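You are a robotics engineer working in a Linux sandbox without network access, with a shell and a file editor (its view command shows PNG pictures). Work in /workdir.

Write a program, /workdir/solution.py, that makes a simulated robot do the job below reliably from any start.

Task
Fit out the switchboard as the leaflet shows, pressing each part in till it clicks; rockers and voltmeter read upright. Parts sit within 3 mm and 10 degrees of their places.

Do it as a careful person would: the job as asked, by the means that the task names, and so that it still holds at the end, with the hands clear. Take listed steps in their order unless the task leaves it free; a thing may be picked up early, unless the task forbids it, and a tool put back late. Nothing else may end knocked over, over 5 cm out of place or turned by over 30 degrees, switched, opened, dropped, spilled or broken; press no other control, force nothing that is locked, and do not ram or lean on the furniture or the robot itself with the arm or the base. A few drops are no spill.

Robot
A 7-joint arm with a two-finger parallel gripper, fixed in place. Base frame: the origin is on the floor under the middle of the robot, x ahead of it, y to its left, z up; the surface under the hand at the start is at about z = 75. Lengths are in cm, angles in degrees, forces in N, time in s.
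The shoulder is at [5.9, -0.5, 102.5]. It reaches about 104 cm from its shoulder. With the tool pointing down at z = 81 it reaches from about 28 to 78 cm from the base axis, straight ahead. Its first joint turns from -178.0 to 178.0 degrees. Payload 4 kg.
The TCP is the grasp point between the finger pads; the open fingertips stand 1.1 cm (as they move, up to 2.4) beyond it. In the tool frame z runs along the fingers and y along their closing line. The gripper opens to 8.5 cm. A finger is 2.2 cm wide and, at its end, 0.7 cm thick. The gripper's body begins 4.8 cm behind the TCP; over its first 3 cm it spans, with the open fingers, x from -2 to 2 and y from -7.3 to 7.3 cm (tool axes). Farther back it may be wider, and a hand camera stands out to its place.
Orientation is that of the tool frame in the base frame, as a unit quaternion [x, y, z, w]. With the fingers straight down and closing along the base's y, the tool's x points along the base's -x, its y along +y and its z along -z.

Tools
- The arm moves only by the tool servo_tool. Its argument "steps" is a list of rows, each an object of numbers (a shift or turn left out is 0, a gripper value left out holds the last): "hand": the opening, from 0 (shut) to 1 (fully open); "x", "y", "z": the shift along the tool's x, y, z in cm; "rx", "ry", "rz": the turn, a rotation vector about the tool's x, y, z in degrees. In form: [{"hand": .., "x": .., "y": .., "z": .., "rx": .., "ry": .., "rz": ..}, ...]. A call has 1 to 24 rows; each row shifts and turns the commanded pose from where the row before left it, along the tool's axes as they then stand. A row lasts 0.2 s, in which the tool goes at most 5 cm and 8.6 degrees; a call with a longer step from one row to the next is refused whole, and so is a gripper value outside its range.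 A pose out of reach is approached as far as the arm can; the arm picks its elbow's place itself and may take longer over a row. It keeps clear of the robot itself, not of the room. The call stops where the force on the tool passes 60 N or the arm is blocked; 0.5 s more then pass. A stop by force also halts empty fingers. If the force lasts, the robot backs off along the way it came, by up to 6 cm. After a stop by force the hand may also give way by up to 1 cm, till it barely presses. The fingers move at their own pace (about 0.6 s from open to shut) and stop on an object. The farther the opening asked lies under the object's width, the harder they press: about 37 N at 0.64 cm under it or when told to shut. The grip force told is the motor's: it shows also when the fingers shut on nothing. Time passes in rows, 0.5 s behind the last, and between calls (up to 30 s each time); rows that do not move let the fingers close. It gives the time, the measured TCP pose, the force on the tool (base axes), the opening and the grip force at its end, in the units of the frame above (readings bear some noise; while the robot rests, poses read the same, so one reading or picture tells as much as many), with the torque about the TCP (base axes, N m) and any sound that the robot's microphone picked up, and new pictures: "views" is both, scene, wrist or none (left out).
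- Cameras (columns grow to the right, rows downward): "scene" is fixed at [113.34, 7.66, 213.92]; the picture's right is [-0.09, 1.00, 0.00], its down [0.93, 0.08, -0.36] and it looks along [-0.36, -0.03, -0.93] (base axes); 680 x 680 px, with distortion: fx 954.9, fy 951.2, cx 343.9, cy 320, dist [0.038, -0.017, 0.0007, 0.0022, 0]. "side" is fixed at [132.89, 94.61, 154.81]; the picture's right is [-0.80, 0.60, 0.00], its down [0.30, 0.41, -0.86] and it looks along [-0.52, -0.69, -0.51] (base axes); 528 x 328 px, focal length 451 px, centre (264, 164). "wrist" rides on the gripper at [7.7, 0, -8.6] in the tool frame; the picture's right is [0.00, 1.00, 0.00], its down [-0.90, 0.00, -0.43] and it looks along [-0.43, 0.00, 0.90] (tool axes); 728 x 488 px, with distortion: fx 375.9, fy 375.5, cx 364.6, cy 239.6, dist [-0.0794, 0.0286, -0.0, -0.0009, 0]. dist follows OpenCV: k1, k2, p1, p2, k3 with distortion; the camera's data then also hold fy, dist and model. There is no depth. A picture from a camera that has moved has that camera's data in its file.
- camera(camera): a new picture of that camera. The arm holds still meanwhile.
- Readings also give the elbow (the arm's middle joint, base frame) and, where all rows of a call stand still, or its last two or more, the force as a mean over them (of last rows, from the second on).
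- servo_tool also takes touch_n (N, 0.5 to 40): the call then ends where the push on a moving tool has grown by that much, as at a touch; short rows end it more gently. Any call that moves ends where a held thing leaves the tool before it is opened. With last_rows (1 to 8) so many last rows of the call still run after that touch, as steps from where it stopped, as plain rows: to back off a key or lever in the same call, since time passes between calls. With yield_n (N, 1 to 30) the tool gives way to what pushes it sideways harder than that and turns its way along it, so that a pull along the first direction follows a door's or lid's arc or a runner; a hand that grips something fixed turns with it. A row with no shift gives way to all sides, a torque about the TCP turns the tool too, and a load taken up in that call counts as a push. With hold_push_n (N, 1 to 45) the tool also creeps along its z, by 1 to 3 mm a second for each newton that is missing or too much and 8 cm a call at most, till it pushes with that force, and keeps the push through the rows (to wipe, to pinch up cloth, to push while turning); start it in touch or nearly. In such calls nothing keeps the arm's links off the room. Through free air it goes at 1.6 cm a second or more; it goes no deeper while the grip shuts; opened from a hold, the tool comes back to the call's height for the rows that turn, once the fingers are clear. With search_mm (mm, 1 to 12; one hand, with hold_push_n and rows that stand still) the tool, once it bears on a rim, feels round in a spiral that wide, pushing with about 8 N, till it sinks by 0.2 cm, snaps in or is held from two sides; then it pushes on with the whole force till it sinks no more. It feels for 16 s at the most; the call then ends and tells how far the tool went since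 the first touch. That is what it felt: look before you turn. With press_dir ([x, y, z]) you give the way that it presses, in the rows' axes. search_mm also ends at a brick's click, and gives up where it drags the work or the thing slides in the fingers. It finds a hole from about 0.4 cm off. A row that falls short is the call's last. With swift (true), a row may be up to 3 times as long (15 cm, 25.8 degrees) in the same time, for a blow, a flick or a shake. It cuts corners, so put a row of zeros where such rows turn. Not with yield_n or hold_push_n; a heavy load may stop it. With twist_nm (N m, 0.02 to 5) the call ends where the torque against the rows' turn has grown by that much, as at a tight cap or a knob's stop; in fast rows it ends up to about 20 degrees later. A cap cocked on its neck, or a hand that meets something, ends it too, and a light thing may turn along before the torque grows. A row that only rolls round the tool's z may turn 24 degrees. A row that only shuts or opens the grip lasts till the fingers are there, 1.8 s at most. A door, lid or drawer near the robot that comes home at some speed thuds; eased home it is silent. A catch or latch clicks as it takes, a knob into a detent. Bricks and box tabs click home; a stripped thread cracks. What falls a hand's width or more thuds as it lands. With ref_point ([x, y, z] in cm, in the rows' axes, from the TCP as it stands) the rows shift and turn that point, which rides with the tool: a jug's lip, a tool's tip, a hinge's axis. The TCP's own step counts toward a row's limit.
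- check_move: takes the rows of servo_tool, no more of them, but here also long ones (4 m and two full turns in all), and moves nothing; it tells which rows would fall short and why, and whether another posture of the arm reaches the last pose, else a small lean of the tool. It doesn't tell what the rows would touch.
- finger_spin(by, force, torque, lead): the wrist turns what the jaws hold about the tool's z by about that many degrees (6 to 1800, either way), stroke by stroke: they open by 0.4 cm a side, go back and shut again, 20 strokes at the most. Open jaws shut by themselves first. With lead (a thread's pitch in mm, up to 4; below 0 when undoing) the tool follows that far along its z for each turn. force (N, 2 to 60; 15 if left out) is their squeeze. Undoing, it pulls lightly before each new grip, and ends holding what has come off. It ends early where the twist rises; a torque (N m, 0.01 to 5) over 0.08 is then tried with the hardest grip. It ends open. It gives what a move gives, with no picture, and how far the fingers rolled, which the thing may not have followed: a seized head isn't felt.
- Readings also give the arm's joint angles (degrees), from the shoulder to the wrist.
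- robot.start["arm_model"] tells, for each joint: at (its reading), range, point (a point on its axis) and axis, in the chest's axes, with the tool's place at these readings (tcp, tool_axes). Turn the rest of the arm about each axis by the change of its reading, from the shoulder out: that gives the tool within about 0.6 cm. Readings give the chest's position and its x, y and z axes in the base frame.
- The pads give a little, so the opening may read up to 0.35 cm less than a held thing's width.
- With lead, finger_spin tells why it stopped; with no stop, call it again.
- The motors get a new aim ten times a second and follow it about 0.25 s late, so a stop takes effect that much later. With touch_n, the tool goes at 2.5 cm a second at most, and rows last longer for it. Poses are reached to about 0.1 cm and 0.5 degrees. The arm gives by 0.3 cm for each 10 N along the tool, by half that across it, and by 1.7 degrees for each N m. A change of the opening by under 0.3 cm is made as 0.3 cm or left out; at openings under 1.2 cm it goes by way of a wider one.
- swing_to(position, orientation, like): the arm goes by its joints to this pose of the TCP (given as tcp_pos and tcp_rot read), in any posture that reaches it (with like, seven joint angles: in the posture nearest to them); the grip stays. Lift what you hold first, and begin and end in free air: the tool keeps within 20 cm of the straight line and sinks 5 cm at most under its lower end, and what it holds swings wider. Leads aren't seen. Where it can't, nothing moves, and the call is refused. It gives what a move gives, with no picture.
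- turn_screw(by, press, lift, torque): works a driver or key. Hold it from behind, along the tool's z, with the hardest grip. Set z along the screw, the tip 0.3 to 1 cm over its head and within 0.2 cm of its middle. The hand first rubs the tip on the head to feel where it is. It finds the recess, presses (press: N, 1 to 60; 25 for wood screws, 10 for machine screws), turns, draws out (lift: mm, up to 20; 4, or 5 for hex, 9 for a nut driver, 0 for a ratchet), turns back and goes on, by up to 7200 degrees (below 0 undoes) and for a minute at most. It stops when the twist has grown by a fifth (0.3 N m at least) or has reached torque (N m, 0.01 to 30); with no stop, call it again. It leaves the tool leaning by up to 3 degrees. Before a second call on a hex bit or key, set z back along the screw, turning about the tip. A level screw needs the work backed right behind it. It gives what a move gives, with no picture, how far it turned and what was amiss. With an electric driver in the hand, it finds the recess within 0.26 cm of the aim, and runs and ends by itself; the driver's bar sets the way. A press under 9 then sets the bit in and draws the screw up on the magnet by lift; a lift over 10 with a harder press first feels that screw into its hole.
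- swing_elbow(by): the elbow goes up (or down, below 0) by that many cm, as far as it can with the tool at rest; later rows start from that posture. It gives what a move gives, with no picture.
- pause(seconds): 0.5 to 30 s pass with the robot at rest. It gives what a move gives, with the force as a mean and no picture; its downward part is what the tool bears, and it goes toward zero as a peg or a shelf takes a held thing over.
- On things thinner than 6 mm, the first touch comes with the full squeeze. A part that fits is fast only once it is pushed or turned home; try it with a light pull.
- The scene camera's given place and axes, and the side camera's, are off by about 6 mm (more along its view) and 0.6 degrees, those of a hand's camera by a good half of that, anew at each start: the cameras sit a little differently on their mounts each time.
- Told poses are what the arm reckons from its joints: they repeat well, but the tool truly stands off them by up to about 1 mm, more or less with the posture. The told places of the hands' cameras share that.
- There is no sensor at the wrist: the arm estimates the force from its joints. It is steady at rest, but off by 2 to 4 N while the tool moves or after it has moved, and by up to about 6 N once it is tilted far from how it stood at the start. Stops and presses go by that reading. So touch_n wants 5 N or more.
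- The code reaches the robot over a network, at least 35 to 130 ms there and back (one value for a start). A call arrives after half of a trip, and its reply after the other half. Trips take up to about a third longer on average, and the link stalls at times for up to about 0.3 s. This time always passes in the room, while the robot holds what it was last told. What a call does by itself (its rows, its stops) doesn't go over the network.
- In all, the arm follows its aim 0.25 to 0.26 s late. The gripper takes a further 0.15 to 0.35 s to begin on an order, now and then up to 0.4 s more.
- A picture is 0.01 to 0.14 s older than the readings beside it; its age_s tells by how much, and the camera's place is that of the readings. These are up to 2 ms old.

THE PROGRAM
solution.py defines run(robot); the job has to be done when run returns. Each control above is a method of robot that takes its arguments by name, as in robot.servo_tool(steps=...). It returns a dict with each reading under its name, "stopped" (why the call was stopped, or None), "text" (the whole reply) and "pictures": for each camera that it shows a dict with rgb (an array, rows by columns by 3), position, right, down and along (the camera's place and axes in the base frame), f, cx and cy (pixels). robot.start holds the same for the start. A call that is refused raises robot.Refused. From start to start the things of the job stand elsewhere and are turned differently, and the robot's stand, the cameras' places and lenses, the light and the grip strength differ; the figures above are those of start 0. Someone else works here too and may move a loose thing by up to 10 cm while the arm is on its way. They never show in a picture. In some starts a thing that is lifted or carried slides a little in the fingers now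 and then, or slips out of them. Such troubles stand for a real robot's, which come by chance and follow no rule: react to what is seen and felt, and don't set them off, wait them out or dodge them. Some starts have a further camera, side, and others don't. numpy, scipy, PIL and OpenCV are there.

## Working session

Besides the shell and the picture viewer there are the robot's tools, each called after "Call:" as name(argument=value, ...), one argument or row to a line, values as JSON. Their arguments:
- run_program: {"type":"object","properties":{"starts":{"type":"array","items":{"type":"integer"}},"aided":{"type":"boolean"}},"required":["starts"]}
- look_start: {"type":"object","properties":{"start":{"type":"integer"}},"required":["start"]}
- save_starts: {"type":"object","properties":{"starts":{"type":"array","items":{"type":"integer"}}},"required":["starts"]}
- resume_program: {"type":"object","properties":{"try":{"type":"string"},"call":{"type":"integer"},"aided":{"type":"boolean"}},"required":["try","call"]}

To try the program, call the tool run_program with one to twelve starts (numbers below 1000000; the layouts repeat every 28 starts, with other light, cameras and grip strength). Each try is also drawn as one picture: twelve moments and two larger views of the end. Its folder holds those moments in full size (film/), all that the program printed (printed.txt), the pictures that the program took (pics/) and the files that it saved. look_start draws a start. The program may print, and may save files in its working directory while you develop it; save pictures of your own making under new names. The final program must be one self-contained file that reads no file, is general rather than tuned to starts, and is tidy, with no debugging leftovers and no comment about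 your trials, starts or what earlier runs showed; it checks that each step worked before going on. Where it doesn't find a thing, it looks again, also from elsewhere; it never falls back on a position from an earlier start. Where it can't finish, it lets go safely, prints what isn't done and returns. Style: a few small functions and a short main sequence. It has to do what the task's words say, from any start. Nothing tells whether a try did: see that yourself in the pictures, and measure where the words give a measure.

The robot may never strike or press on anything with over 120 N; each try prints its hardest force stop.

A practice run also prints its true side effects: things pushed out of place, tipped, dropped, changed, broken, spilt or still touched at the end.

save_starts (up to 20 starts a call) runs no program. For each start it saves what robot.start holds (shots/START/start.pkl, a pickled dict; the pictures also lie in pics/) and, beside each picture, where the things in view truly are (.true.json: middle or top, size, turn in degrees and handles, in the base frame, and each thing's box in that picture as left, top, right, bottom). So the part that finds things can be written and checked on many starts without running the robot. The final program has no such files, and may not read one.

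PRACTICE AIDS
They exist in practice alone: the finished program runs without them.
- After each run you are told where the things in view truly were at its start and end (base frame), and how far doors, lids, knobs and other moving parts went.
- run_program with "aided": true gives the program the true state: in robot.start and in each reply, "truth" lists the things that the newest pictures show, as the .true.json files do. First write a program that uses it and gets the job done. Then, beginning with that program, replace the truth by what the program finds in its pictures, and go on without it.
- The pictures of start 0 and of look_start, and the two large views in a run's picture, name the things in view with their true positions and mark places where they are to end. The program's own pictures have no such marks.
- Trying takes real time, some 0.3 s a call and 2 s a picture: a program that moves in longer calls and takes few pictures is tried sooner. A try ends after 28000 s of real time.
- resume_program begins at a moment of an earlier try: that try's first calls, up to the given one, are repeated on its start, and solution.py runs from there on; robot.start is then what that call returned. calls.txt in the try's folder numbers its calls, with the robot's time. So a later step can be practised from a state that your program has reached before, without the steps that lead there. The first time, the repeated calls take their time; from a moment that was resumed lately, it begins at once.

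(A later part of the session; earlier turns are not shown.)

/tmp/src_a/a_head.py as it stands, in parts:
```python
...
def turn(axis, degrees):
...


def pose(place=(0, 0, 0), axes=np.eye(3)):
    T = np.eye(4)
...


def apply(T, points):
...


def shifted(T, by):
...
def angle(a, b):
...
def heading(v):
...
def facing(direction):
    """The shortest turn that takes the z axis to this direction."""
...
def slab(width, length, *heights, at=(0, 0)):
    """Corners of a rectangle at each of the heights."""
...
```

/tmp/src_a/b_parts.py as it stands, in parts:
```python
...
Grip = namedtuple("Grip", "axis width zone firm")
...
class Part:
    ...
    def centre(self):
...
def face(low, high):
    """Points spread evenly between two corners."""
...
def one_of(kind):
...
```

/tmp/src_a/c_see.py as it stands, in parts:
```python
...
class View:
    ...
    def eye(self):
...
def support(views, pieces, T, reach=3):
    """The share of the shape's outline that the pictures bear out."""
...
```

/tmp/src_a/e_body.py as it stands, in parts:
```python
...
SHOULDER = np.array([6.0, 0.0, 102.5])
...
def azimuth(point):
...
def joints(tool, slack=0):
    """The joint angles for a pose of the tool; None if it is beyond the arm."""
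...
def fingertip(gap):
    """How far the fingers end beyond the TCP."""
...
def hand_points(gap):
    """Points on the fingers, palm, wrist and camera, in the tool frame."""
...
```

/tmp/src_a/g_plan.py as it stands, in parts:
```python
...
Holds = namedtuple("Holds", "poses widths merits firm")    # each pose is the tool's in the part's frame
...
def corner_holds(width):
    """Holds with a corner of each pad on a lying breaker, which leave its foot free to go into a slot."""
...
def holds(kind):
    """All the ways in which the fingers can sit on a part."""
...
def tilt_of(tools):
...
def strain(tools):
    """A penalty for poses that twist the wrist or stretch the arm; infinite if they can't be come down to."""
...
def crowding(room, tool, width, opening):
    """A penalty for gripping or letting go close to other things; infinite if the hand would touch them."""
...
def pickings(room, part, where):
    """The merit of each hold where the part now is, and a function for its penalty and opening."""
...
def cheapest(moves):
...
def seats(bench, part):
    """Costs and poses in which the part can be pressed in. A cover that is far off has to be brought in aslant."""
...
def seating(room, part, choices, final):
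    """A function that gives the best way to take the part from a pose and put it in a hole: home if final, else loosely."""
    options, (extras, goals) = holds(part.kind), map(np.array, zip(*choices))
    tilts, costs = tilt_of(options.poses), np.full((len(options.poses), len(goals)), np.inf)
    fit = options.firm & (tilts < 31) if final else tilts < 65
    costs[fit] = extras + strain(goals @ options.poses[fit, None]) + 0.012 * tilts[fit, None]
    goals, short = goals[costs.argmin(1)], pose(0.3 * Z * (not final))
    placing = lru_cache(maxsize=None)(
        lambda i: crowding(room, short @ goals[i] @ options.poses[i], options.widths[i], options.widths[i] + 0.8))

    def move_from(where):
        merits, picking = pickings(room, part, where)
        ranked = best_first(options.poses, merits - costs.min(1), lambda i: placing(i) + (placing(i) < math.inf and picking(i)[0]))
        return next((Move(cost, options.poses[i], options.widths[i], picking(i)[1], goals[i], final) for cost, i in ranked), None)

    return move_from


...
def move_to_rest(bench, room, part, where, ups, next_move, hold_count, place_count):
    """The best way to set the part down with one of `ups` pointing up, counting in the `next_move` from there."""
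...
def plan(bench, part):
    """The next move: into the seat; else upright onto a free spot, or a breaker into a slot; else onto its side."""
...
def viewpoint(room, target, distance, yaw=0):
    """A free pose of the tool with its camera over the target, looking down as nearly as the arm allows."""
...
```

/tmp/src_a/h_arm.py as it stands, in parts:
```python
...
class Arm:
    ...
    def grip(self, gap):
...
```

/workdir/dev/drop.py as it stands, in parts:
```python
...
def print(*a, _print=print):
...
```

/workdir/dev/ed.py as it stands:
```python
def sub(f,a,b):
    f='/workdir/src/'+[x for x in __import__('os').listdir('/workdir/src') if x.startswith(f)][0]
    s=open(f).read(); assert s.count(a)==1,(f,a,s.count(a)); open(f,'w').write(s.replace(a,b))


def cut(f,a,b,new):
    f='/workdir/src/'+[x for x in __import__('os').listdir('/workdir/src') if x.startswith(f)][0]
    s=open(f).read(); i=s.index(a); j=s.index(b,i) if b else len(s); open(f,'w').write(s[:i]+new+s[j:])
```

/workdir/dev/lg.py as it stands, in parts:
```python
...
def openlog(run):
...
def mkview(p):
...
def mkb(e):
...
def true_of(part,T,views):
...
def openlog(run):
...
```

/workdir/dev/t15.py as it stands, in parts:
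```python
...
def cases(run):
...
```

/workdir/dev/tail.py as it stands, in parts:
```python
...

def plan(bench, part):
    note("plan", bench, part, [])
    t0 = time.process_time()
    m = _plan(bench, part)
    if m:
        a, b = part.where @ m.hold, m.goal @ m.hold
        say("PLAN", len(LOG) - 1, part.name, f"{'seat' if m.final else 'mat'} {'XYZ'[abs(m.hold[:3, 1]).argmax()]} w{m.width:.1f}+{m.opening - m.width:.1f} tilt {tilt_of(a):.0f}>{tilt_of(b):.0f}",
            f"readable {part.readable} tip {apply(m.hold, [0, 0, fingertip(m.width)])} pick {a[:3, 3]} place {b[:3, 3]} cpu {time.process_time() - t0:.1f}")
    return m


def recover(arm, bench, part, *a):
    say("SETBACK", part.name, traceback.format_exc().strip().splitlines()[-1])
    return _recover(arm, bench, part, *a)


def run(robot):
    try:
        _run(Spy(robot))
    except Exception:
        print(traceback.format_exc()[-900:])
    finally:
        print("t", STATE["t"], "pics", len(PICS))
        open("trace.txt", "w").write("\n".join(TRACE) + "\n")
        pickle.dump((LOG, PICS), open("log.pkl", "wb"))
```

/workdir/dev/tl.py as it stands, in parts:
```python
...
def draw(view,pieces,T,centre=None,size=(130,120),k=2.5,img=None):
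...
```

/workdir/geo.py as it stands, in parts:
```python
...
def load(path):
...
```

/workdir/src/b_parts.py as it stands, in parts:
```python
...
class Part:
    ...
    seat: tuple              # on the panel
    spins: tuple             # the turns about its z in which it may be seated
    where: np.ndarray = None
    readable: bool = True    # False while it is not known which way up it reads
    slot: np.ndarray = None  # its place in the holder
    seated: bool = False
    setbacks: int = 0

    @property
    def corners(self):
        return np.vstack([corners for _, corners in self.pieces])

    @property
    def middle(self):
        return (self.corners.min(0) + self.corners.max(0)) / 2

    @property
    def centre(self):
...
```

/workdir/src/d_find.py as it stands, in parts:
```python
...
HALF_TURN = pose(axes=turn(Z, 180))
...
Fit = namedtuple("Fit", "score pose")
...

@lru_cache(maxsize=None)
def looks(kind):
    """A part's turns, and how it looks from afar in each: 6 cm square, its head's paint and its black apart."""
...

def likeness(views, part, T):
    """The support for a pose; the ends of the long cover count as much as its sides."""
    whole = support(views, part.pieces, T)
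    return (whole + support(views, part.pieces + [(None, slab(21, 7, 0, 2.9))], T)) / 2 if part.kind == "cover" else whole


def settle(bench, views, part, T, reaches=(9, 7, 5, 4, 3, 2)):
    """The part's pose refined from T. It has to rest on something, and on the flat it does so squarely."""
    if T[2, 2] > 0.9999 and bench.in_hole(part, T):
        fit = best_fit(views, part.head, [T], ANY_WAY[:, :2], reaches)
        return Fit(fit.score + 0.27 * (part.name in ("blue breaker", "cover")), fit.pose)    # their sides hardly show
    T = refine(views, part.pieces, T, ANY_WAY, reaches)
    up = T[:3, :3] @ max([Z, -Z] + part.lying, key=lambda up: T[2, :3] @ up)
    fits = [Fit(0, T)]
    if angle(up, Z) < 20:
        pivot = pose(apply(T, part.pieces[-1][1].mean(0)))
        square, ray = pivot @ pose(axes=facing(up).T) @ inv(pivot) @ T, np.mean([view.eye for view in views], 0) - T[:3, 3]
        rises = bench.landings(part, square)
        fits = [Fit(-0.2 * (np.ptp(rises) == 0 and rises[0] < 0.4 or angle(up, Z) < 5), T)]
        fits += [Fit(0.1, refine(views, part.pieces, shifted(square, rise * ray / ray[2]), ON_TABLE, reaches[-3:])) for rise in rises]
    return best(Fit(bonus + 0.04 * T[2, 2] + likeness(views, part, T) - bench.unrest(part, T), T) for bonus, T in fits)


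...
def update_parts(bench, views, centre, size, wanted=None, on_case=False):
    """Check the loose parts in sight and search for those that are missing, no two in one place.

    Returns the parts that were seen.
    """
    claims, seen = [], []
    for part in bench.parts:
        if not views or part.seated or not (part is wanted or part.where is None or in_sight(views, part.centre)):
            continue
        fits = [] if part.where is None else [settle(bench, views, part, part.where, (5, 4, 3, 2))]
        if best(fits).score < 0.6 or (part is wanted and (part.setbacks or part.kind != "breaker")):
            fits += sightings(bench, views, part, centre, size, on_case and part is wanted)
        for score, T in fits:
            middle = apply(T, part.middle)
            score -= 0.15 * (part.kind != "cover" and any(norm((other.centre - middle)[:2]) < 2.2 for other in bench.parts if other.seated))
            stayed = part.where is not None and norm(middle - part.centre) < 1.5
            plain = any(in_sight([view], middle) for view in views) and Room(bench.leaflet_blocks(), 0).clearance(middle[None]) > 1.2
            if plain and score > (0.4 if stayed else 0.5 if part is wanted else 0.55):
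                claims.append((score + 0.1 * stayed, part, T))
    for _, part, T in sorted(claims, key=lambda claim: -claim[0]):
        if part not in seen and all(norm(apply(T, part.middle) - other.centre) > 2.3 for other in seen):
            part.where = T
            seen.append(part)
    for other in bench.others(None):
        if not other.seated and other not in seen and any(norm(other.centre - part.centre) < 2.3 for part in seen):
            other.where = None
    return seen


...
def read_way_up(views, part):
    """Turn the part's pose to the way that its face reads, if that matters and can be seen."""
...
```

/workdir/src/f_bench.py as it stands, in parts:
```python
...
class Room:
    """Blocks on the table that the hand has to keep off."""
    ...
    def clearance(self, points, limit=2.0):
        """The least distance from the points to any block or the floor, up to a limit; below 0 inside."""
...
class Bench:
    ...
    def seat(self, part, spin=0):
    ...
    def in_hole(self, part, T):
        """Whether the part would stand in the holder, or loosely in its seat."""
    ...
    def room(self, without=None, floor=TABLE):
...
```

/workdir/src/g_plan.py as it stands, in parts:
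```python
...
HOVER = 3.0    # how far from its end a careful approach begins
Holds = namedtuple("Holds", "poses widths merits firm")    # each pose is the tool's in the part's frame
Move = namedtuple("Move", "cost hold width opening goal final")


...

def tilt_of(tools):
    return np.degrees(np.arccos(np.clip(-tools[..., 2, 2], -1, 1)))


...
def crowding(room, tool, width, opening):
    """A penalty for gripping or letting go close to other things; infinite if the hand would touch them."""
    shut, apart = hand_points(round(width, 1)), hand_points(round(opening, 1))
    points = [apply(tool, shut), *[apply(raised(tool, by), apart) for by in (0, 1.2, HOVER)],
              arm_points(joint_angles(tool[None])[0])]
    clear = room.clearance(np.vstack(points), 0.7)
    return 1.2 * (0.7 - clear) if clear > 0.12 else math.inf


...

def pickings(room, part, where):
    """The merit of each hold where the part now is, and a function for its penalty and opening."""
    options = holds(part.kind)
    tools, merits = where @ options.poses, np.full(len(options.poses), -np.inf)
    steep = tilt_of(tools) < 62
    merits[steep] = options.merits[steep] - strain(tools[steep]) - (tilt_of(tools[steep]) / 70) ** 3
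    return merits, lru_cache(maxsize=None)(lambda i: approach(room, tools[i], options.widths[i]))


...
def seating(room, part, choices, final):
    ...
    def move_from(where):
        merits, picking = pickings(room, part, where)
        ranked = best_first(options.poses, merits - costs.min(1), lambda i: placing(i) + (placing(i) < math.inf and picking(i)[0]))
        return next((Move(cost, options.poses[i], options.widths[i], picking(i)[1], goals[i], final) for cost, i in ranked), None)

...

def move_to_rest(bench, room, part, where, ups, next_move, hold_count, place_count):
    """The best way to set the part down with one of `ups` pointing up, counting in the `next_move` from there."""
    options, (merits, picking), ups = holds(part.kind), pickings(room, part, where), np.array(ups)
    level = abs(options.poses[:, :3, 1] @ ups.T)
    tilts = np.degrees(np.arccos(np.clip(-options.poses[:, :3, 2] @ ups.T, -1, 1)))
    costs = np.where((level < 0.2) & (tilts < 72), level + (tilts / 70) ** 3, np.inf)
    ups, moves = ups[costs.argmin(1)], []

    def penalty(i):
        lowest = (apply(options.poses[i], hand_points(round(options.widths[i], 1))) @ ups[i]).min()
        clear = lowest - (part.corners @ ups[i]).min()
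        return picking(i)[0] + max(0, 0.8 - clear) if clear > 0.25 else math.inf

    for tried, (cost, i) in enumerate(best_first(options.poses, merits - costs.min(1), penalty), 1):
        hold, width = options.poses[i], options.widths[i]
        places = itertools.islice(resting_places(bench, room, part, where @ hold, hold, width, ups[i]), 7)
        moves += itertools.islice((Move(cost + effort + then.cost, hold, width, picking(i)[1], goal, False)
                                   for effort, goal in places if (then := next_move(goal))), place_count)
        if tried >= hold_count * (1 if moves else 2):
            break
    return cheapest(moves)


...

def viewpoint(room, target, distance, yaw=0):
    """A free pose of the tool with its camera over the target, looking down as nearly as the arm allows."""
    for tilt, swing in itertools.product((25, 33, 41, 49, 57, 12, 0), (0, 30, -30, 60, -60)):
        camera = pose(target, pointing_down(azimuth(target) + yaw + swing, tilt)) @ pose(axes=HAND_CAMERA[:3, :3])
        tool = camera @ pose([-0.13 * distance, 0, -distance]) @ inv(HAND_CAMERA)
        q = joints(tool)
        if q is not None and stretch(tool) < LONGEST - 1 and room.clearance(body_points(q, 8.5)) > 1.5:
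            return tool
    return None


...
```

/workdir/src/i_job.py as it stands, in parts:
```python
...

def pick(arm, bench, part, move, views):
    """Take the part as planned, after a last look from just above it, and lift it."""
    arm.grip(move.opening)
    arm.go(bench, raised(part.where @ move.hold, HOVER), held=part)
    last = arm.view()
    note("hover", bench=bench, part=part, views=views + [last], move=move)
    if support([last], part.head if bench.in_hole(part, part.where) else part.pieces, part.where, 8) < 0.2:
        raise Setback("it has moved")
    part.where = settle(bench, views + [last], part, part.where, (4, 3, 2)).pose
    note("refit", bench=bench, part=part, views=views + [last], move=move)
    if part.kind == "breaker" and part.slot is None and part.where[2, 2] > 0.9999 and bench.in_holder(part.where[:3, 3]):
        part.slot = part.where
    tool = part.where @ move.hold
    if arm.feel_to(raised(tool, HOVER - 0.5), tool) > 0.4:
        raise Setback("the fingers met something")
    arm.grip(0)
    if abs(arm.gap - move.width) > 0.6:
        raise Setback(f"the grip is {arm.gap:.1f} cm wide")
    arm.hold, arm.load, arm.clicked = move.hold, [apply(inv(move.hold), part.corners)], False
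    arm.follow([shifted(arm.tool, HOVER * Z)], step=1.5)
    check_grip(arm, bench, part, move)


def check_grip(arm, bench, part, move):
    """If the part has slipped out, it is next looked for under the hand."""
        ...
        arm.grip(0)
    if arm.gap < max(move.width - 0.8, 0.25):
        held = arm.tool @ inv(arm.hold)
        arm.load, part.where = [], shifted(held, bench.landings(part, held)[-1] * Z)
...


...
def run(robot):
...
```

```bash
cd /workdir; cat > /tmp/e.py <<'E'
exec(open('/workdir/dev/ed.py').read())
sub('d_','''        fits = [Fit(-0.2 * (np.ptp(rises) == 0 and rises[0] < 0.4 or angle(up, Z) < 5), T)]
''','''        may_lean = len(rises) > 1 or bench.in_hole(part, shifted(T, -0.4 * Z))
        fits = [Fit(-0.2 * (not may_lean or angle(up, Z) < 5), T)]
''')
sub('d_','''claims.append((score + 0.1 * stayed, part, T))''','''claims.append((score + 0.1 * stayed + 0.01 * (part is wanted), part, T))''')
E
python3 /tmp/e.py; python3 dev/t16.py v/a.png 60:6 60:26 60:29 59:115 59:12 73:148 | grep -v '^   ' 
```

```text
60:6 voltmeter ([64.9, -28.3, 77.6], 76) on_case False
60:26 cap ([57.8, -2.5, 79.9], 180) on_case True
60:29 cap ([57.8, -2.5, 79.9], 180) on_case True
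59:115 orange breaker ([61.2, -37.4, 75.7], 103) on_case False
59:12 outlet ([19.6, -48.9, 76.5], 0) on_case False
73:148 orange breaker ([62.2, -33.6, 78.1], 19) on_case True
```

View /workdir/v/a.png

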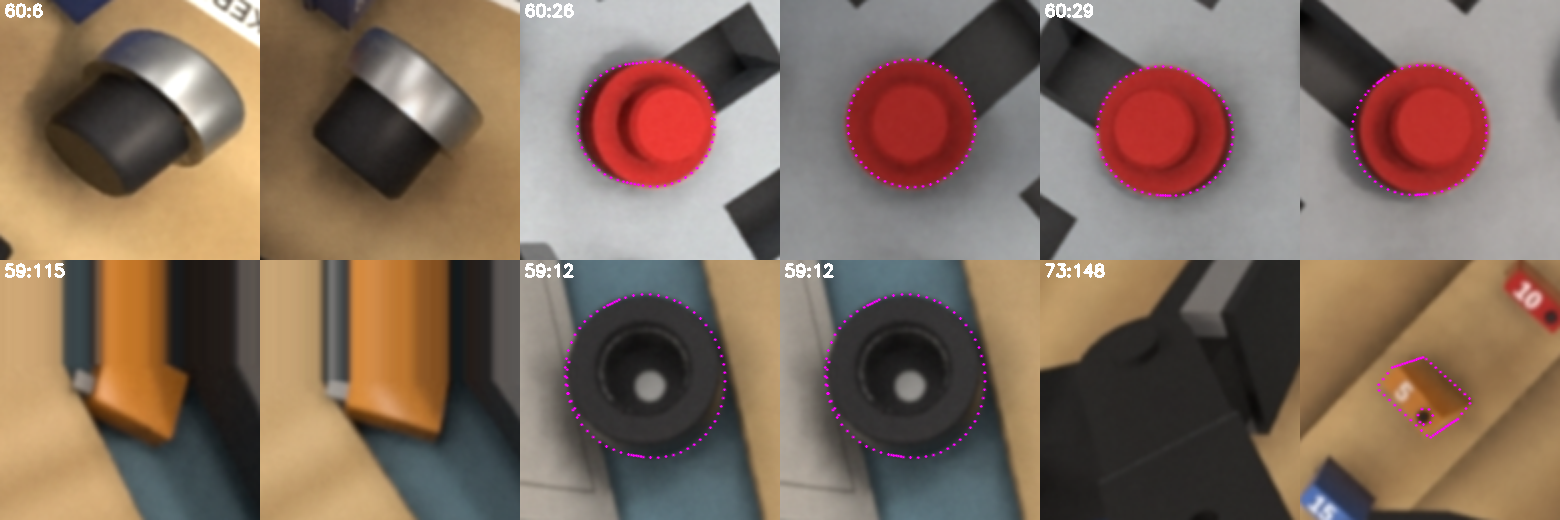

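```bash
cd /workdir; cat > /tmp/e.py <<'E'
exec(open('/workdir/dev/ed.py').read())
cut('d_','def likeness(','def settle(','''def likeness(views, part, T):
    """The support for a pose. The ends of the long cover count as much as its sides, and chrome is excused."""
    whole = support(views, part.pieces, T)
    if part.kind == "cover":
        return (whole + support(views, part.pieces + [(None, slab(21, 7, 0, 2.9))], T)) / 2
    return whole + 0.07 * (part.kind == "voltmeter")


''')
E
python3 /tmp/e.py; cat > dev/t17.py <<'E'
# plan after each drop:  t17.py 022 [kinds]; caches poses in /tmp/t17.pkl (pass 'cached' to reuse)
import sys; argv=sys.argv; __name__='x'
exec(open('/workdir/dev/t15.py').read()); __name__='__main__'
kinds=[a for a in argv[2:] if not a[0].isdigit() and a!='cached']
def poses(run):
    L,P,ks=cases(run); out=[]
    for k in ks:
        e=L[k]; b=mkb(e); part=b.parts[e['part']]; part.setbacks=1
        if part.kind=='cover': continue
        views=[mkview(P[i]) for i in e['views']]
        if part in update_parts(b,views,e['centre'],e['size'],part,e['on_case']):
            t=true_of(part,part.where,views); read_way_up(views,part)
            if t and norm(part.centre-t['centre'])<0.4 and not any(o[2]==e['part'] and norm(o[4]-part.centre)<0.5 for o in out):
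                out.append((run[4:],k,e['part'],dict(e['bench'],parts=[(p.where,p.readable,p.seated,p.slot) for p in b.parts]),part.centre))
    return out
def desc(b,part,m):
    if not m: return 'NONE'
    a,c=part.where@m.hold,m.goal@m.hold
    return f"{'seat' if m.final else 'hole' if b.in_hole(part,m.goal) else 'mat'} w{m.width:.1f} tilt {tilt_of(a):.0f}>{tilt_of(c):.0f} up {m.goal[2,:3]} cost {m.cost:.2f}"
def planone(c):
    b=mkb(dict(bench=c[3])); part=b.parts[c[2]]
    if kinds and part.kind not in kinds: return None
    t0=time.process_time(); m=plan(b,part)
    return f"{c[0]}:{c[1]} {part.name} up {part.where[2,:3]} at {apply(inv(b.case),part.centre).round(1)} r {norm(part.centre[:2]-SHOULDER[:2]):.0f} -> {desc(b,part,m)} cpu {time.process_time()-t0:.1f}"
import multiprocessing as mp
with mp.Pool(2) as p:
    if 'cached' not in argv:
        pickle.dump(sum(p.map(poses,[r for r in sorted(os.listdir('runs')) if r.startswith(tuple(argv[1].split(',')))]),[]),open('/tmp/t17.pkl','wb'))
    C=pickle.load(open('/tmp/t17.pkl','rb'))
    for s in p.imap(planone,C):
        if s and ('NONE' in s or kinds): print(s)
    print(len(C))
E
time python3 dev/t17.py 022; python3 dev/t17.py 022 cached breaker
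```

```text
start56:11 voltmeter up [0.84 0.49 0.24] at [ -4.6 -12.4  -2.3] r 52 -> NONE cpu 4.2
start56:89 blue rocker up [ 0. -0. -1.] at [  3.2 -19.4  -1.5] r 60 -> NONE cpu 0.1
start56:141 orange breaker up [ 1. -0.  0.] at [-8.6 12.1 -3.6] r 52 -> NONE cpu 0.1
start56:155 red breaker up [-1.  0. -0.] at [-4.9 13.4 -3.6] r 56 -> NONE cpu 0.4
start59:109 orange breaker up [-1. -0. -0.] at [12.4  4.5  0.4] r 63 -> NONE cpu 2.9
start59:114 orange breaker up [ 0.94 -0.22 -0.25] at [14.6  1.  -3.3] r 67 -> NONE cpu 0.1
start59:142 red breaker up [ 1.  0. -0.] at [15.1 -2.4 -3.6] r 70 -> NONE cpu 0.0
start63:97 orange breaker up [ 1. -0.  0.] at [14.1 -8.8 -3.6] r 66 -> NONE cpu 0.1
start64:11 voltmeter up [ 0. -0. -1.] at [ 0.9 15.4 -2.5] r 57 -> NONE cpu 0.5
start64:137 orange breaker up [ 1. -0. -0.] at [ -0.2 -12.8  -3.6] r 59 -> NONE cpu 0.0
start64:156 red breaker up [ 1.  0. -0.] at [  3.2 -13.6  -3.6] r 56 -> NONE cpu 0.4
start64:162 red breaker up [-1.  0.  0.] at [ -1.7 -20.4  -2.7] r 63 -> NONE cpu 1.5
start64:190 blue breaker up [ 1. -0.  0.] at [  5.2 -23.4  -1.1] r 58 -> NONE cpu 1.7
start73:166 orange breaker up [-1. -0.  0.] at [ 9.2 -3.3  0.4] r 70 -> NONE cpu 0.8
start73:178 red breaker up [-0.82 -0.56 -0.05] at [ 9.5 -4.6  0.8] r 71 -> NONE cpu 0.3
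start79:60 red rocker up [-0.03  0.13 -0.99] at [-10.7  13.4  -2.7] r 56 -> NONE cpu 0.1
start79:141 blue breaker up [-1. -0. -0.] at [20.9 -0.1 -1.1] r 66 -> NONE cpu 1.3
start82:91 blue rocker up [ 0.02  0.38 -0.93] at [-0.2 18.8 -2.2] r 72 -> NONE cpu 0.0
75
start56:141 orange breaker up [ 1. -0.  0.] at [-8.6 12.1 -3.6] r 52 -> NONE cpu 0.1
start56:155 red breaker up [-1.  0. -0.] at [-4.9 13.4 -3.6] r 56 -> NONE cpu 0.9
start56:162 red breaker up [0. 0. 1.] at [-10.1  35.7  -1.4] r 65 -> seat w2.0 tilt 0>0 up [0. 0. 1.] cost -0.68 cpu 0.2
start59:109 orange breaker up [-1. -0. -0.] at [12.4  4.5  0.4] r 63 -> NONE cpu 3.5
start59:114 orange breaker up [ 0.94 -0.22 -0.25] at [14.6  1.  -3.3] r 67 -> NONE cpu 0.1
start59:142 red breaker up [ 1.  0. -0.] at [15.1 -2.4 -3.6] r 70 -> NONE cpu 0.0
start63:97 orange breaker up [ 1. -0.  0.] at [14.1 -8.8 -3.6] r 66 -> NONE cpu 0.1
start63:101 orange breaker up [0. 0. 1.] at [22.   5.7 -1.4] r 54 -> seat w2.0 tilt 0>0 up [0. 0. 1.] cost -0.60 cpu 0.2
start64:137 orange breaker up [ 1. -0. -0.] at [ -0.2 -12.8  -3.6] r 59 -> NONE cpu 0.1
start64:156 red breaker up [ 1.  0. -0.] at [  3.2 -13.6  -3.6] r 56 -> NONE cpu 1.0
start64:158 red breaker up [0. 0. 1.] at [  5.3 -36.5  -1.4] r 65 -> seat w0.7 tilt 0>0 up [0. 0. 1.] cost -0.63 cpu 0.1
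start64:162 red breaker up [-1.  0.  0.] at [ -1.7 -20.4  -2.7] r 63 -> NONE cpu 3.0
start64:190 blue breaker up [ 1. -0.  0.] at [  5.2 -23.4  -1.1] r 58 -> NONE cpu 2.9
start73:141 orange breaker up [0.06 0.32 0.95] at [22.7  3.2 -0.8] r 65 -> seat w0.7 tilt 5>15 up [0. 0. 1.] cost -0.34 cpu 0.1
start73:166 orange breaker up [-1. -0.  0.] at [ 9.2 -3.3  0.4] r 70 -> NONE cpu 0.8
start73:178 red breaker up [-0.82 -0.56 -0.05] at [ 9.5 -4.6  0.8] r 71 -> NONE cpu 0.2
start79:103 orange breaker up [0. 0. 1.] at [26.1  0.5 -1.4] r 66 -> seat w0.7 tilt 8>8 up [0. 0. 1.] cost -0.10 cpu 0.1
start79:141 blue breaker up [-1. -0. -0.] at [20.9 -0.1 -1.1] r 66 -> NONE cpu 1.5
75
real	3m12.762s
user	5m53.256s
sys	0m1.512s
```

```bash
cd /workdir; cat > /tmp/d.py <<'E'
exec(open('/workdir/dev/lg.py').read())
C=pickle.load(open('/tmp/t17.pkl','rb'))
for name in sys.argv[1:]:
    c=[c for c in C if f"{c[0][5:]}:{c[1]}"==name][0]
    b=mkb(dict(bench=c[3])); part=b.parts[c[2]]; room=b.room(part); o=holds(part.kind)
    print(name,'slot',part.slot is not None, len(o.poses), part.where[2])
    merits,picking=pickings(room,part,part.where)
    ok=[i for i in np.nonzero(np.isfinite(merits))[0]]
    good=[i for i in ok if picking(i)[0]<np.inf]
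    print(' steep',len(ok),'free',len(good),'corner free',[(i,round(picking(i)[0],2)) for i in range(12) if i in ok])
    for i in good[:0]: print(i,o.widths[i],tilt_of(o.poses[i]),tilt_of(part.where@o.poses[i]))
    print(' least tilt in part frame',min([tilt_of(o.poses[i]) for i in good],default=None))
    for slot in (part.slot,b.seat(part)):
        for i in [i for i in good if i<12]:
            for spin in (np.eye(4),HALF_TURN):
                T=pose(0.3*Z)@slot@spin@o.poses[i]
                print('   ',i,'strain',strain(slot@spin@o.poses[i]).round(2),'crowd',crowding(room,T,2.0,2.8) if joints(T) is not None else None)
E
python3 /tmp/d.py 64:162 64:190 79:141 59:109
```

```text
64:162 slot True 3256 [-1.    0.    0.   76.25]
 steep 434 free 21 corner free [(2, np.float64(0.64)), (3, np.float64(0.64)), (6, inf), (7, np.float64(0.64))]
 least tilt in part frame 52.99999999999999
    2 strain 0.15 crowd inf
    2 strain inf crowd None
    3 strain 0.07 crowd inf
    3 strain inf crowd None
    7 strain 0.07 crowd inf
    7 strain inf crowd inf
    2 strain inf crowd None
    2 strain inf crowd None
    3 strain inf crowd None
    3 strain inf crowd None
    7 strain inf crowd None
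    7 strain inf crowd None
64:190 slot True 3256 [ 1.   -0.    0.   77.85]
 steep 532 free 23 corner free [(0, np.float64(0.64)), (1, np.float64(0.64)), (4, np.float64(0.64)), (5, np.float64(0.64)), (8, inf), (9, np.float64(0.64))]
 least tilt in part frame 45.00000000000001
    0 strain inf crowd None
    0 strain 0.15 crowd inf
    1 strain inf crowd None
    1 strain 0.07 crowd inf
    4 strain inf crowd None
    4 strain 0.15 crowd inf
    5 strain inf crowd None
    5 strain 0.07 crowd inf
    9 strain inf crowd None
    9 strain 0.08 crowd inf
    0 strain inf crowd None
    0 strain inf crowd None
    1 strain inf crowd None
    1 strain inf crowd None
    4 strain inf crowd None
    4 strain inf crowd None
    5 strain inf crowd None
    5 strain inf crowd None
    9 strain inf crowd None
    9 strain inf crowd None
79:141 slot True 3256 [-1.   -0.   -0.   77.85]
 steep 186 free 18 corner free [(10, np.float64(0.64)), (11, np.float64(0.64))]
 least tilt in part frame 45.00000000000001
    10 strain 0.11 crowd inf
    10 strain inf crowd None
    11 strain 0.07 crowd inf
    11 strain inf crowd None
    10 strain inf crowd None
    10 strain inf crowd None
    11 strain inf crowd None
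    11 strain inf crowd None
59:109 slot True 3256 [-1.   -0.   -0.   79.35]
 steep 338 free 24 corner free [(2, np.float64(0.64)), (3, np.float64(0.64)), (6, np.float64(0.64)), (7, np.float64(0.64)), (10, np.float64(0.64)), (11, np.float64(0.64))]
 least tilt in part frame 45.00000000000001
    2 strain 0.14 crowd inf
    2 strain inf crowd None
    3 strain 0.07 crowd inf
    3 strain inf crowd None
    6 strain 0.13 crowd inf
    6 strain inf crowd None
    7 strain 0.07 crowd inf
    7 strain inf crowd None
    10 strain 0.12 crowd inf
    10 strain inf crowd None
    11 strain 0.07 crowd inf
    11 strain inf crowd None
    2 strain inf crowd None
    2 strain inf crowd None
    3 strain inf crowd None
    3 strain inf crowd None
    6 strain inf crowd None
    6 strain inf crowd None
    7 strain inf crowd None
    7 strain inf crowd None
    10 strain inf crowd None
    10 strain inf crowd None
    11 strain inf crowd None
    11 strain inf crowd None
```

```bash
cd /workdir; sed -i 's/pose(0.3 \* Z \* (not final))/pose(0.5 * Z * (not final))/' src/g_plan.py; python3 dev/t17.py 022 cached breaker
```

```text
start56:141 orange breaker up [ 1. -0.  0.] at [-8.6 12.1 -3.6] r 52 -> NONE cpu 0.2
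start56:155 red breaker up [-1.  0. -0.] at [-4.9 13.4 -3.6] r 56 -> NONE cpu 1.1
start56:162 red breaker up [0. 0. 1.] at [-10.1  35.7  -1.4] r 65 -> seat w2.0 tilt 0>0 up [0. 0. 1.] cost -0.68 cpu 0.2
start59:109 orange breaker up [-1. -0. -0.] at [12.4  4.5  0.4] r 63 -> hole w2.0 tilt 37>53 up [0. 0. 1.] cost 1.89 cpu 2.1
start59:114 orange breaker up [ 0.94 -0.22 -0.25] at [14.6  1.  -3.3] r 67 -> NONE cpu 0.2
start59:142 red breaker up [ 1.  0. -0.] at [15.1 -2.4 -3.6] r 70 -> NONE cpu 0.1
start63:97 orange breaker up [ 1. -0.  0.] at [14.1 -8.8 -3.6] r 66 -> NONE cpu 0.1
start63:101 orange breaker up [0. 0. 1.] at [22.   5.7 -1.4] r 54 -> seat w2.0 tilt 0>0 up [0. 0. 1.] cost -0.60 cpu 0.2
start64:137 orange breaker up [ 1. -0. -0.] at [ -0.2 -12.8  -3.6] r 59 -> NONE cpu 0.1
start64:156 red breaker up [ 1.  0. -0.] at [  3.2 -13.6  -3.6] r 56 -> NONE cpu 1.4
start64:158 red breaker up [0. 0. 1.] at [  5.3 -36.5  -1.4] r 65 -> seat w0.7 tilt 0>0 up [0. 0. 1.] cost -0.63 cpu 0.2
start64:162 red breaker up [-1.  0.  0.] at [ -1.7 -20.4  -2.7] r 63 -> hole w2.0 tilt 30>60 up [0. 0. 1.] cost 1.98 cpu 0.5
start64:190 blue breaker up [ 1. -0.  0.] at [  5.2 -23.4  -1.1] r 58 -> hole w2.0 tilt 37>53 up [0. 0. 1.] cost 1.87 cpu 2.5
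start73:141 orange breaker up [0.06 0.32 0.95] at [22.7  3.2 -0.8] r 65 -> seat w0.7 tilt 5>15 up [0. 0. 1.] cost -0.34 cpu 0.1
start73:166 orange breaker up [-1. -0.  0.] at [ 9.2 -3.3  0.4] r 70 -> NONE cpu 1.6
start73:178 red breaker up [-0.82 -0.56 -0.05] at [ 9.5 -4.6  0.8] r 71 -> NONE cpu 0.3
start79:103 orange breaker up [0. 0. 1.] at [26.1  0.5 -1.4] r 66 -> seat w0.7 tilt 8>8 up [0. 0. 1.] cost -0.10 cpu 0.2
start79:141 blue breaker up [-1. -0. -0.] at [20.9 -0.1 -1.1] r 66 -> hole w2.0 tilt 45>45 up [0. 0. 1.] cost 1.90 cpu 0.3
75
```

```bash
cd /workdir; cat > /tmp/e.py <<'E'
exec(open('/workdir/dev/ed.py').read())
sub('g_','''Holds = namedtuple("Holds", "poses widths merits firm")    # each pose is the tool's in the part's frame
Move = namedtuple("Move", "cost hold width opening goal final")
''','''Holds = namedtuple("Holds", "poses widths merits firm")    # each pose is the tool's in the part's frame
Move = namedtuple("Move", "cost hold width opening goal final rough", defaults=[None] * 6)
''')
cut('g_','@lru_cache(maxsize=None)\ndef holds(','def tilt_of(','''def holds_on(grip, up=Z):
    """The ways in which the fingers can sit for a grip."""
    middle = grip.zone.mean(0)
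    for y, tilt in itertools.product((grip.axis, -grip.axis), np.arange(0, 360, 7.5)):
        z = turn(y, tilt) @ (X if abs(y @ up) > 0.9 else -up)
        R = np.column_stack([np.cross(y, z), y, z])
        across, _, along = ((grip.zone - middle) @ R).T
        for bite, aside in itertools.product((-0.15, 0.05, 0.3, 0.55, 0.8, 1.1), (0, -0.5, 0.5)):
            share = np.mean((abs(across - aside) < 1.1) & (along < bite))
            if share > 0.33:
                merit = min(share, 3 * share - 1.24) - 0.3 * abs(aside) - 0.04 * norm(middle[:2])
                yield pose(middle + R @ [aside, 0, bite - fingertip(grip.width)], R), grip.width, merit, grip.firm


@lru_cache(maxsize=None)
def holds(kind):
    """All the holds in which a part keeps its pose."""
    rows = [*(corner_holds(2.0) if kind == "breaker" else ()), *(row for grip in one_of(kind).grips for row in holds_on(grip))]
    return Holds(*map(np.array, zip(*rows)))


def rough_holds(part, up):
    """Holds from any side on a part that rests with `up` pointing up; it may turn as the fingers close."""
    rows = []
    for axes in (facing(up) @ turn(Z, yaw) for yaw in range(0, 180, 15)):
        low, high = (part.corners @ axes).min(0), (part.corners @ axes).max(0)
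        (x, y, z), width = (low + high) / 2, high[0] - low[0]
        zone = face((x, y - 0.5, low[2] + 0.2), (x, y + 0.5, z + 0.35)) @ axes.T
        rows += holds_on(Grip(axes[:, 0], width, zone, False), up) if width < 7 else []
    return Holds(*map(np.array, zip(*rows)))


''')
sub('g_','''def pickings(room, part, where):
    """The merit of each hold where the part now is, and a function for its penalty and opening."""
    options = holds(part.kind)
''','''def pickings(room, options, where):
    """The merit of each hold where the part now is, and a function for its penalty and opening."""
''')
sub('g_','merits, picking = pickings(room, part, where)\n        ranked','merits, picking = pickings(room, options, where)\n        ranked')
sub('g_','''def move_to_rest(bench, room, part, where, ups, next_move, hold_count, place_count):''','''def move_to_rest(bench, room, part, options, where, ups, next_move, hold_count, place_count):''')
sub('g_','''    options, (merits, picking), ups = holds(part.kind), pickings(room, part, where), np.array(ups)
''','''    (merits, picking), ups = pickings(room, options, where), np.array(ups)
''')
sub('g_','if clear > 0.25 else math.inf','if clear > 0.12 else math.inf')
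cut('g_','def plan(','def viewpoint(','''def plan(bench, part):
    """The next move: into the seat; else upright onto a free spot, or a breaker into a slot; else onto its side;
    else, held any way, just out of a tight spot."""
    room, options = bench.room(part), holds(part.kind)
    seat_it = seating(room, part, seats(bench, part), True)
    slots = [slot for slot in (part.slot, bench.seat(part)) if slot is not None and part.kind == "breaker"]
    slot_it = [seating(room, part, [(0, slot @ spin)], False) for slot in slots for spin in (np.eye(4), HALF_TURN)]

    def stand_it(where, hold_count=2):
        if slots:
            return cheapest(move_from(where) for move_from in slot_it)
        return move_to_rest(bench, room, part, options, where, [Z], seat_it, hold_count, 1)

    def free_it(where):
        up = part.nearest_rest(where)
        move = move_to_rest(bench, room, part, rough_holds(part, up), where, [up], lambda _: Move(0), 4, 1)
        return move and move._replace(rough=True)

    return ((part.readable and seat_it(part.where)) or stand_it(part.where, 4)
            or (part.lying and move_to_rest(bench, room, part, options, part.where, part.lying, stand_it, 2, 4))
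            or free_it(part.where))


''')
sub('b_','''    @property
    def head(self):''','''    def nearest_rest(self, T):
        """The direction in it that will point up once it has settled from this pose."""
        return max([Z, -Z] + self.lying, key=lambda up: T[2, :3] @ up)

    @property
    def head(self):''')
sub('d_','up = T[:3, :3] @ max([Z, -Z] + part.lying, key=lambda up: T[2, :3] @ up)','up = T[:3, :3] @ part.nearest_rest(T)')
sub('i_','''    if abs(arm.gap - move.width) > 0.6:
''','''    if not least_gap(move) + 0.2 < arm.gap < move.width + 0.6:
''')
sub('i_','''    if arm.gap < max(move.width - 0.8, 0.25):
''','''    if arm.gap < least_gap(move):
''')
sub('i_','''def pick(arm''','''def least_gap(move):
    """The opening below which the fingers no longer have the part as planned."""
    return 0.25 if move.rough else max(move.width - 0.8, 0.25)


def pick(arm''')
E
python3 /tmp/e.py; sed -i "s/if s and ('NONE' in s or kinds)/if s and ('NONE' in s or 'ROUGH' in s or kinds)/; s/return f\"{'seat' if m.final/return 'ROUGH '*bool(m.rough)+f\"{'seat' if m.final/" dev/t17.py; python3 dev/t17.py 022 cached
```

```text
start56:11 voltmeter up [0.84 0.49 0.24] at [ -4.6 -12.4  -2.3] r 52 -> ROUGH mat w3.9 tilt 7>7 up [0.84 0.49 0.24] cost -0.11 cpu 6.8
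start56:89 blue rocker up [ 0. -0. -1.] at [  3.2 -19.4  -1.5] r 60 -> ROUGH mat w2.5 tilt 0>0 up [ 0. -0. -1.] cost -0.97 cpu 1.1
start56:141 orange breaker up [ 1. -0.  0.] at [-8.6 12.1 -3.6] r 52 -> ROUGH mat w3.7 tilt 0>0 up [ 1. -0.  0.] cost 1.27 cpu 3.2
start56:155 red breaker up [-1.  0. -0.] at [-4.9 13.4 -3.6] r 56 -> ROUGH mat w3.3 tilt 8>7 up [-1. -0.  0.] cost 1.09 cpu 1.5
start59:114 orange breaker up [ 0.94 -0.22 -0.25] at [14.6  1.  -3.3] r 67 -> NONE cpu 0.6
start59:142 red breaker up [ 1.  0. -0.] at [15.1 -2.4 -3.6] r 70 -> NONE cpu 1.2
start63:97 orange breaker up [ 1. -0.  0.] at [14.1 -8.8 -3.6] r 66 -> NONE cpu 1.8
start64:11 voltmeter up [ 0. -0. -1.] at [ 0.9 15.4 -2.5] r 57 -> ROUGH mat w3.7 tilt 0>0 up [ 0. -0. -1.] cost -0.43 cpu 1.8
start64:156 red breaker up [ 1.  0. -0.] at [  3.2 -13.6  -3.6] r 56 -> ROUGH mat w3.2 tilt 0>0 up [ 1. -0.  0.] cost 0.59 cpu 1.8
start73:166 orange breaker up [-1. -0.  0.] at [ 9.2 -3.3  0.4] r 70 -> ROUGH mat w3.3 tilt 0>0 up [-1. -0.  0.] cost 1.20 cpu 3.2
start73:178 red breaker up [-0.82 -0.56 -0.05] at [ 9.5 -4.6  0.8] r 71 -> NONE cpu 0.7
start79:60 red rocker up [-0.03  0.13 -0.99] at [-10.7  13.4  -2.7] r 56 -> ROUGH mat w3.5 tilt 4>8 up [ 0. -0. -1.] cost 0.43 cpu 1.7
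start82:91 blue rocker up [ 0.02  0.38 -0.93] at [-0.2 18.8 -2.2] r 72 -> ROUGH mat w2.5 tilt 22>0 up [ 0. -0. -1.] cost -0.63 cpu 0.8
75
```

```bash
cd /workdir; cat > /tmp/d.py <<'E'
exec(open('/workdir/dev/lg.py').read())
C=pickle.load(open('/tmp/t17.pkl','rb')); ims=[]
for name in sys.argv[1:]:
    c=[c for c in C if f"{c[0][5:]}:{c[1]}"==name][0]
    b=mkb(dict(bench=c[3])); part=b.parts[c[2]]; room=b.room(part); up=part.nearest_rest(part.where); o=rough_holds(part,up)
    merits,picking=pickings(room,o,part.where)
    ok=np.nonzero(np.isfinite(merits))[0]
    cl=[]
    for i in ok:
        T=part.where@o.poses[i]; w=o.widths[i]
        cl.append(room.clearance(np.vstack([apply(T,hand_points(round(w,1))),apply(T,hand_points(round(w+0.8,1)))])))
    cl=np.array(cl); print(name,len(o.poses),len(ok))
    for j in np.argsort(-cl)[:4]:
        i=ok[j]; T=part.where@o.poses[i]; print('  clear %.2f w %.1f tilt %.0f merit %.2f'%(cl[j],o.widths[i],tilt_of(T),o.merits[i]),'tip z',apply(T,[0,0,fingertip(o.widths[i])])[2].round(2),picking(i))
    L,P=openlog('022_'+c[0]); v=mkview(P[L[c[1]]['views'][0]]); ims.append(draw(v,part.pieces,part.where,size=(260,260),k=1.5))
cv2.imwrite('v/a.png',np.hstack(ims))
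E
python3 /tmp/d.py 59:114 59:142 63:97 73:178
```

```text
59:114 18864 3078
  clear -0.00 w 3.7 tilt 19 merit 0.85 tip z 75.6 (inf, np.float64(4.5303838325498615))
  clear -0.00 w 3.7 tilt 19 merit 0.85 tip z 75.6 (inf, np.float64(4.5303838325498615))
  clear -0.01 w 2.6 tilt 17 merit 0.38 tip z 75.67 (inf, np.float64(3.4306630771214524))
  clear -0.01 w 2.6 tilt 17 merit 0.38 tip z 75.67 (inf, np.float64(3.4306630771214524))
59:142 18864 2856
  clear -0.01 w 3.6 tilt 45 merit 0.20 tip z 75.77 (inf, np.float64(4.3673537124685256))
  clear -0.01 w 3.6 tilt 45 merit 0.20 tip z 75.77 (inf, np.float64(4.3673537124685256))
  clear -0.01 w 3.6 tilt 45 merit 0.20 tip z 75.77 (inf, np.float64(4.367353710269424))
  clear -0.01 w 3.6 tilt 45 merit 0.20 tip z 75.77 (inf, np.float64(4.367353710269424))
63:97 18864 3455
  clear -0.01 w 3.6 tilt 45 merit 0.20 tip z 75.77 (inf, np.float64(4.367353710269424))
  clear -0.01 w 3.6 tilt 45 merit 0.20 tip z 75.77 (inf, np.float64(4.367353710269424))
  clear -0.01 w 3.6 tilt 45 merit 0.20 tip z 75.77 (inf, np.float64(4.3673537124685256))
  clear -0.01 w 3.6 tilt 45 merit 0.20 tip z 75.77 (inf, np.float64(4.3673537124685256))
73:178 18864 1317
  clear 0.54 w 3.3 tilt 26 merit -0.35 tip z 80.19 (np.float64(0.19748393815310705), np.float64(4.820000000405))
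  clear 0.54 w 3.3 tilt 26 merit -0.35 tip z 80.19 (np.float64(0.19748393815310705), np.float64(4.820000000405))
  clear 0.52 w 3.3 tilt 18 merit -0.20 tip z 79.98 (np.float64(0.21995013681380662), np.float64(4.820000000405))
  clear 0.52 w 3.3 tilt 18 merit -0.20 tip z 79.98 (np.float64(0.21995013681380662), np.float64(4.820000000405))
```

View /workdir/v/a.png

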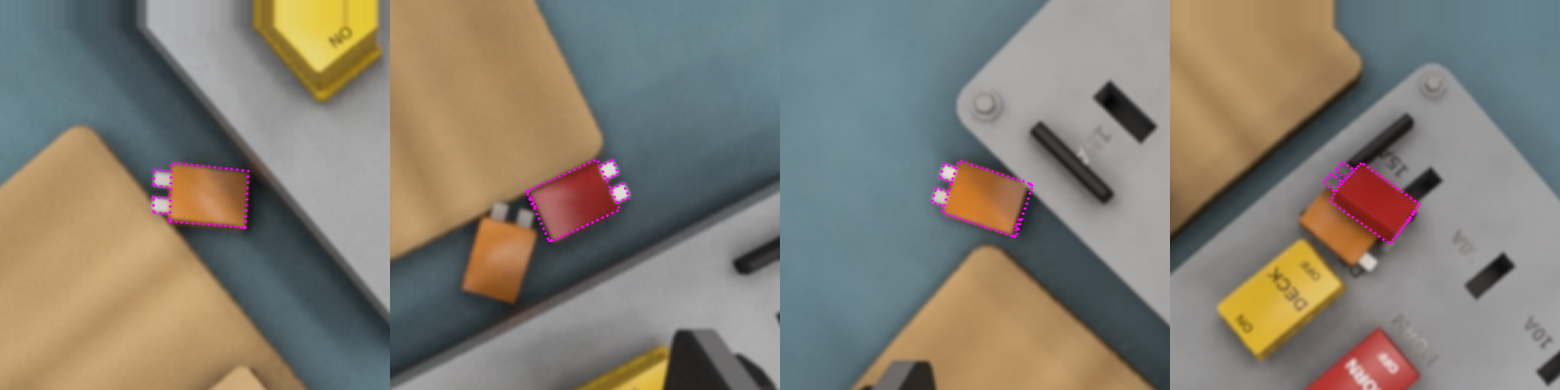

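```bash
cd /workdir; cat > /tmp/d2.py <<'E'
exec(open('/workdir/dev/lg.py').read())
C=pickle.load(open('/tmp/t17.pkl','rb')); ims=[]
for name in sys.argv[1:]:
    c=[c for c in C if f"{c[0][5:]}:{c[1]}"==name][0]
    b=mkb(dict(bench=c[3])); part=b.parts[c[2]]; room=b.room(part); up=part.nearest_rest(part.where); o=rough_holds(part,up)
    print(name,[apply(inv(b.case),apply(B,slab(24,26,0)))[:,:2].round(1).tolist() for B in b.boards],'az in case',azimuth(part.centre)-heading(b.case[:3,0]))
    tools=part.where@o.poses
    sel=[i for i in range(len(tools)) if tilt_of(tools[i])<16 and abs(tools[i][:3,1]@b.case[:3,1])>0.985 and apply(tools[i],[0,0,fingertip(o.widths[i])])[2]>75.12 and o.merits[i]>0.7]
    for i in sel[:14]:
        T=tools[i]; w=o.widths[i]; pts=np.vstack([apply(T,hand_points(round(w,1))),apply(T,hand_points(round(w+0.8,1)))])
        cl=[Room([(room.frames[k],room.halves[k],room.roundings[k])]).clearance(pts+0) for k in range(len(room.frames))]
        print('  tilt %.0f'%tilt_of(T),'strain',strain(T).round(2),apply(inv(b.case),apply(T,[0,0,fingertip(w)])),'worst block',np.argmin(cl),round(min(cl),2))
E
python3 /tmp/d2.py 59:114 63:97
```

```text
59:114 [[[16.0, -4.1], [16.3, 21.9], [40.0, -4.4], [40.3, 21.6]], [[-40.2, -5.5], [-40.1, 20.5], [-16.2, -5.6], [-16.1, 20.4]]] az in case -79.43393520061991
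63:97 [[[14.8, -7.6], [13.9, 18.4], [38.8, -6.7], [37.9, 19.3]], [[-39.7, -10.6], [-39.7, 15.4], [-15.7, -10.6], [-15.7, 15.4]]] az in case -82.67036888320537
  tilt 0 strain 0.07 [14.02 -8.77 -3.85] worst block 2 -0.59
  tilt 0 strain 0.07 [14.52 -8.81 -3.85] worst block 2 -0.75
  tilt 0 strain 0.07 [13.52 -8.74 -3.85] worst block 5 -0.22
  tilt 8 strain 0.08 [13.98 -8.77 -3.85] worst block 2 -0.56
  tilt 8 strain 0.08 [13.49 -8.73 -3.78] worst block 2 -0.12
  tilt 15 strain 0.12 [13.94 -8.77 -3.84] worst block 0 -0.13
  tilt 15 strain 0.12 [13.46 -8.73 -3.71] worst block 2 -0.13
  tilt 15 strain 0.07 [14.1  -8.78 -3.84] worst block 0 -0.13
  tilt 15 strain 0.07 [14.58 -8.81 -3.71] worst block 5 -0.35
  tilt 7 strain 0.07 [14.06 -8.77 -3.85] worst block 2 -0.58
  tilt 7 strain 0.07 [14.56 -8.81 -3.78] worst block 2 -0.54
  tilt 0 strain 0.05 [14.02 -8.77 -3.85] worst block 2 -0.59
  tilt 0 strain 0.05 [13.52 -8.74 -3.85] worst block 5 -0.22
  tilt 0 strain 0.05 [14.52 -8.81 -3.85] worst block 2 -0.75
```

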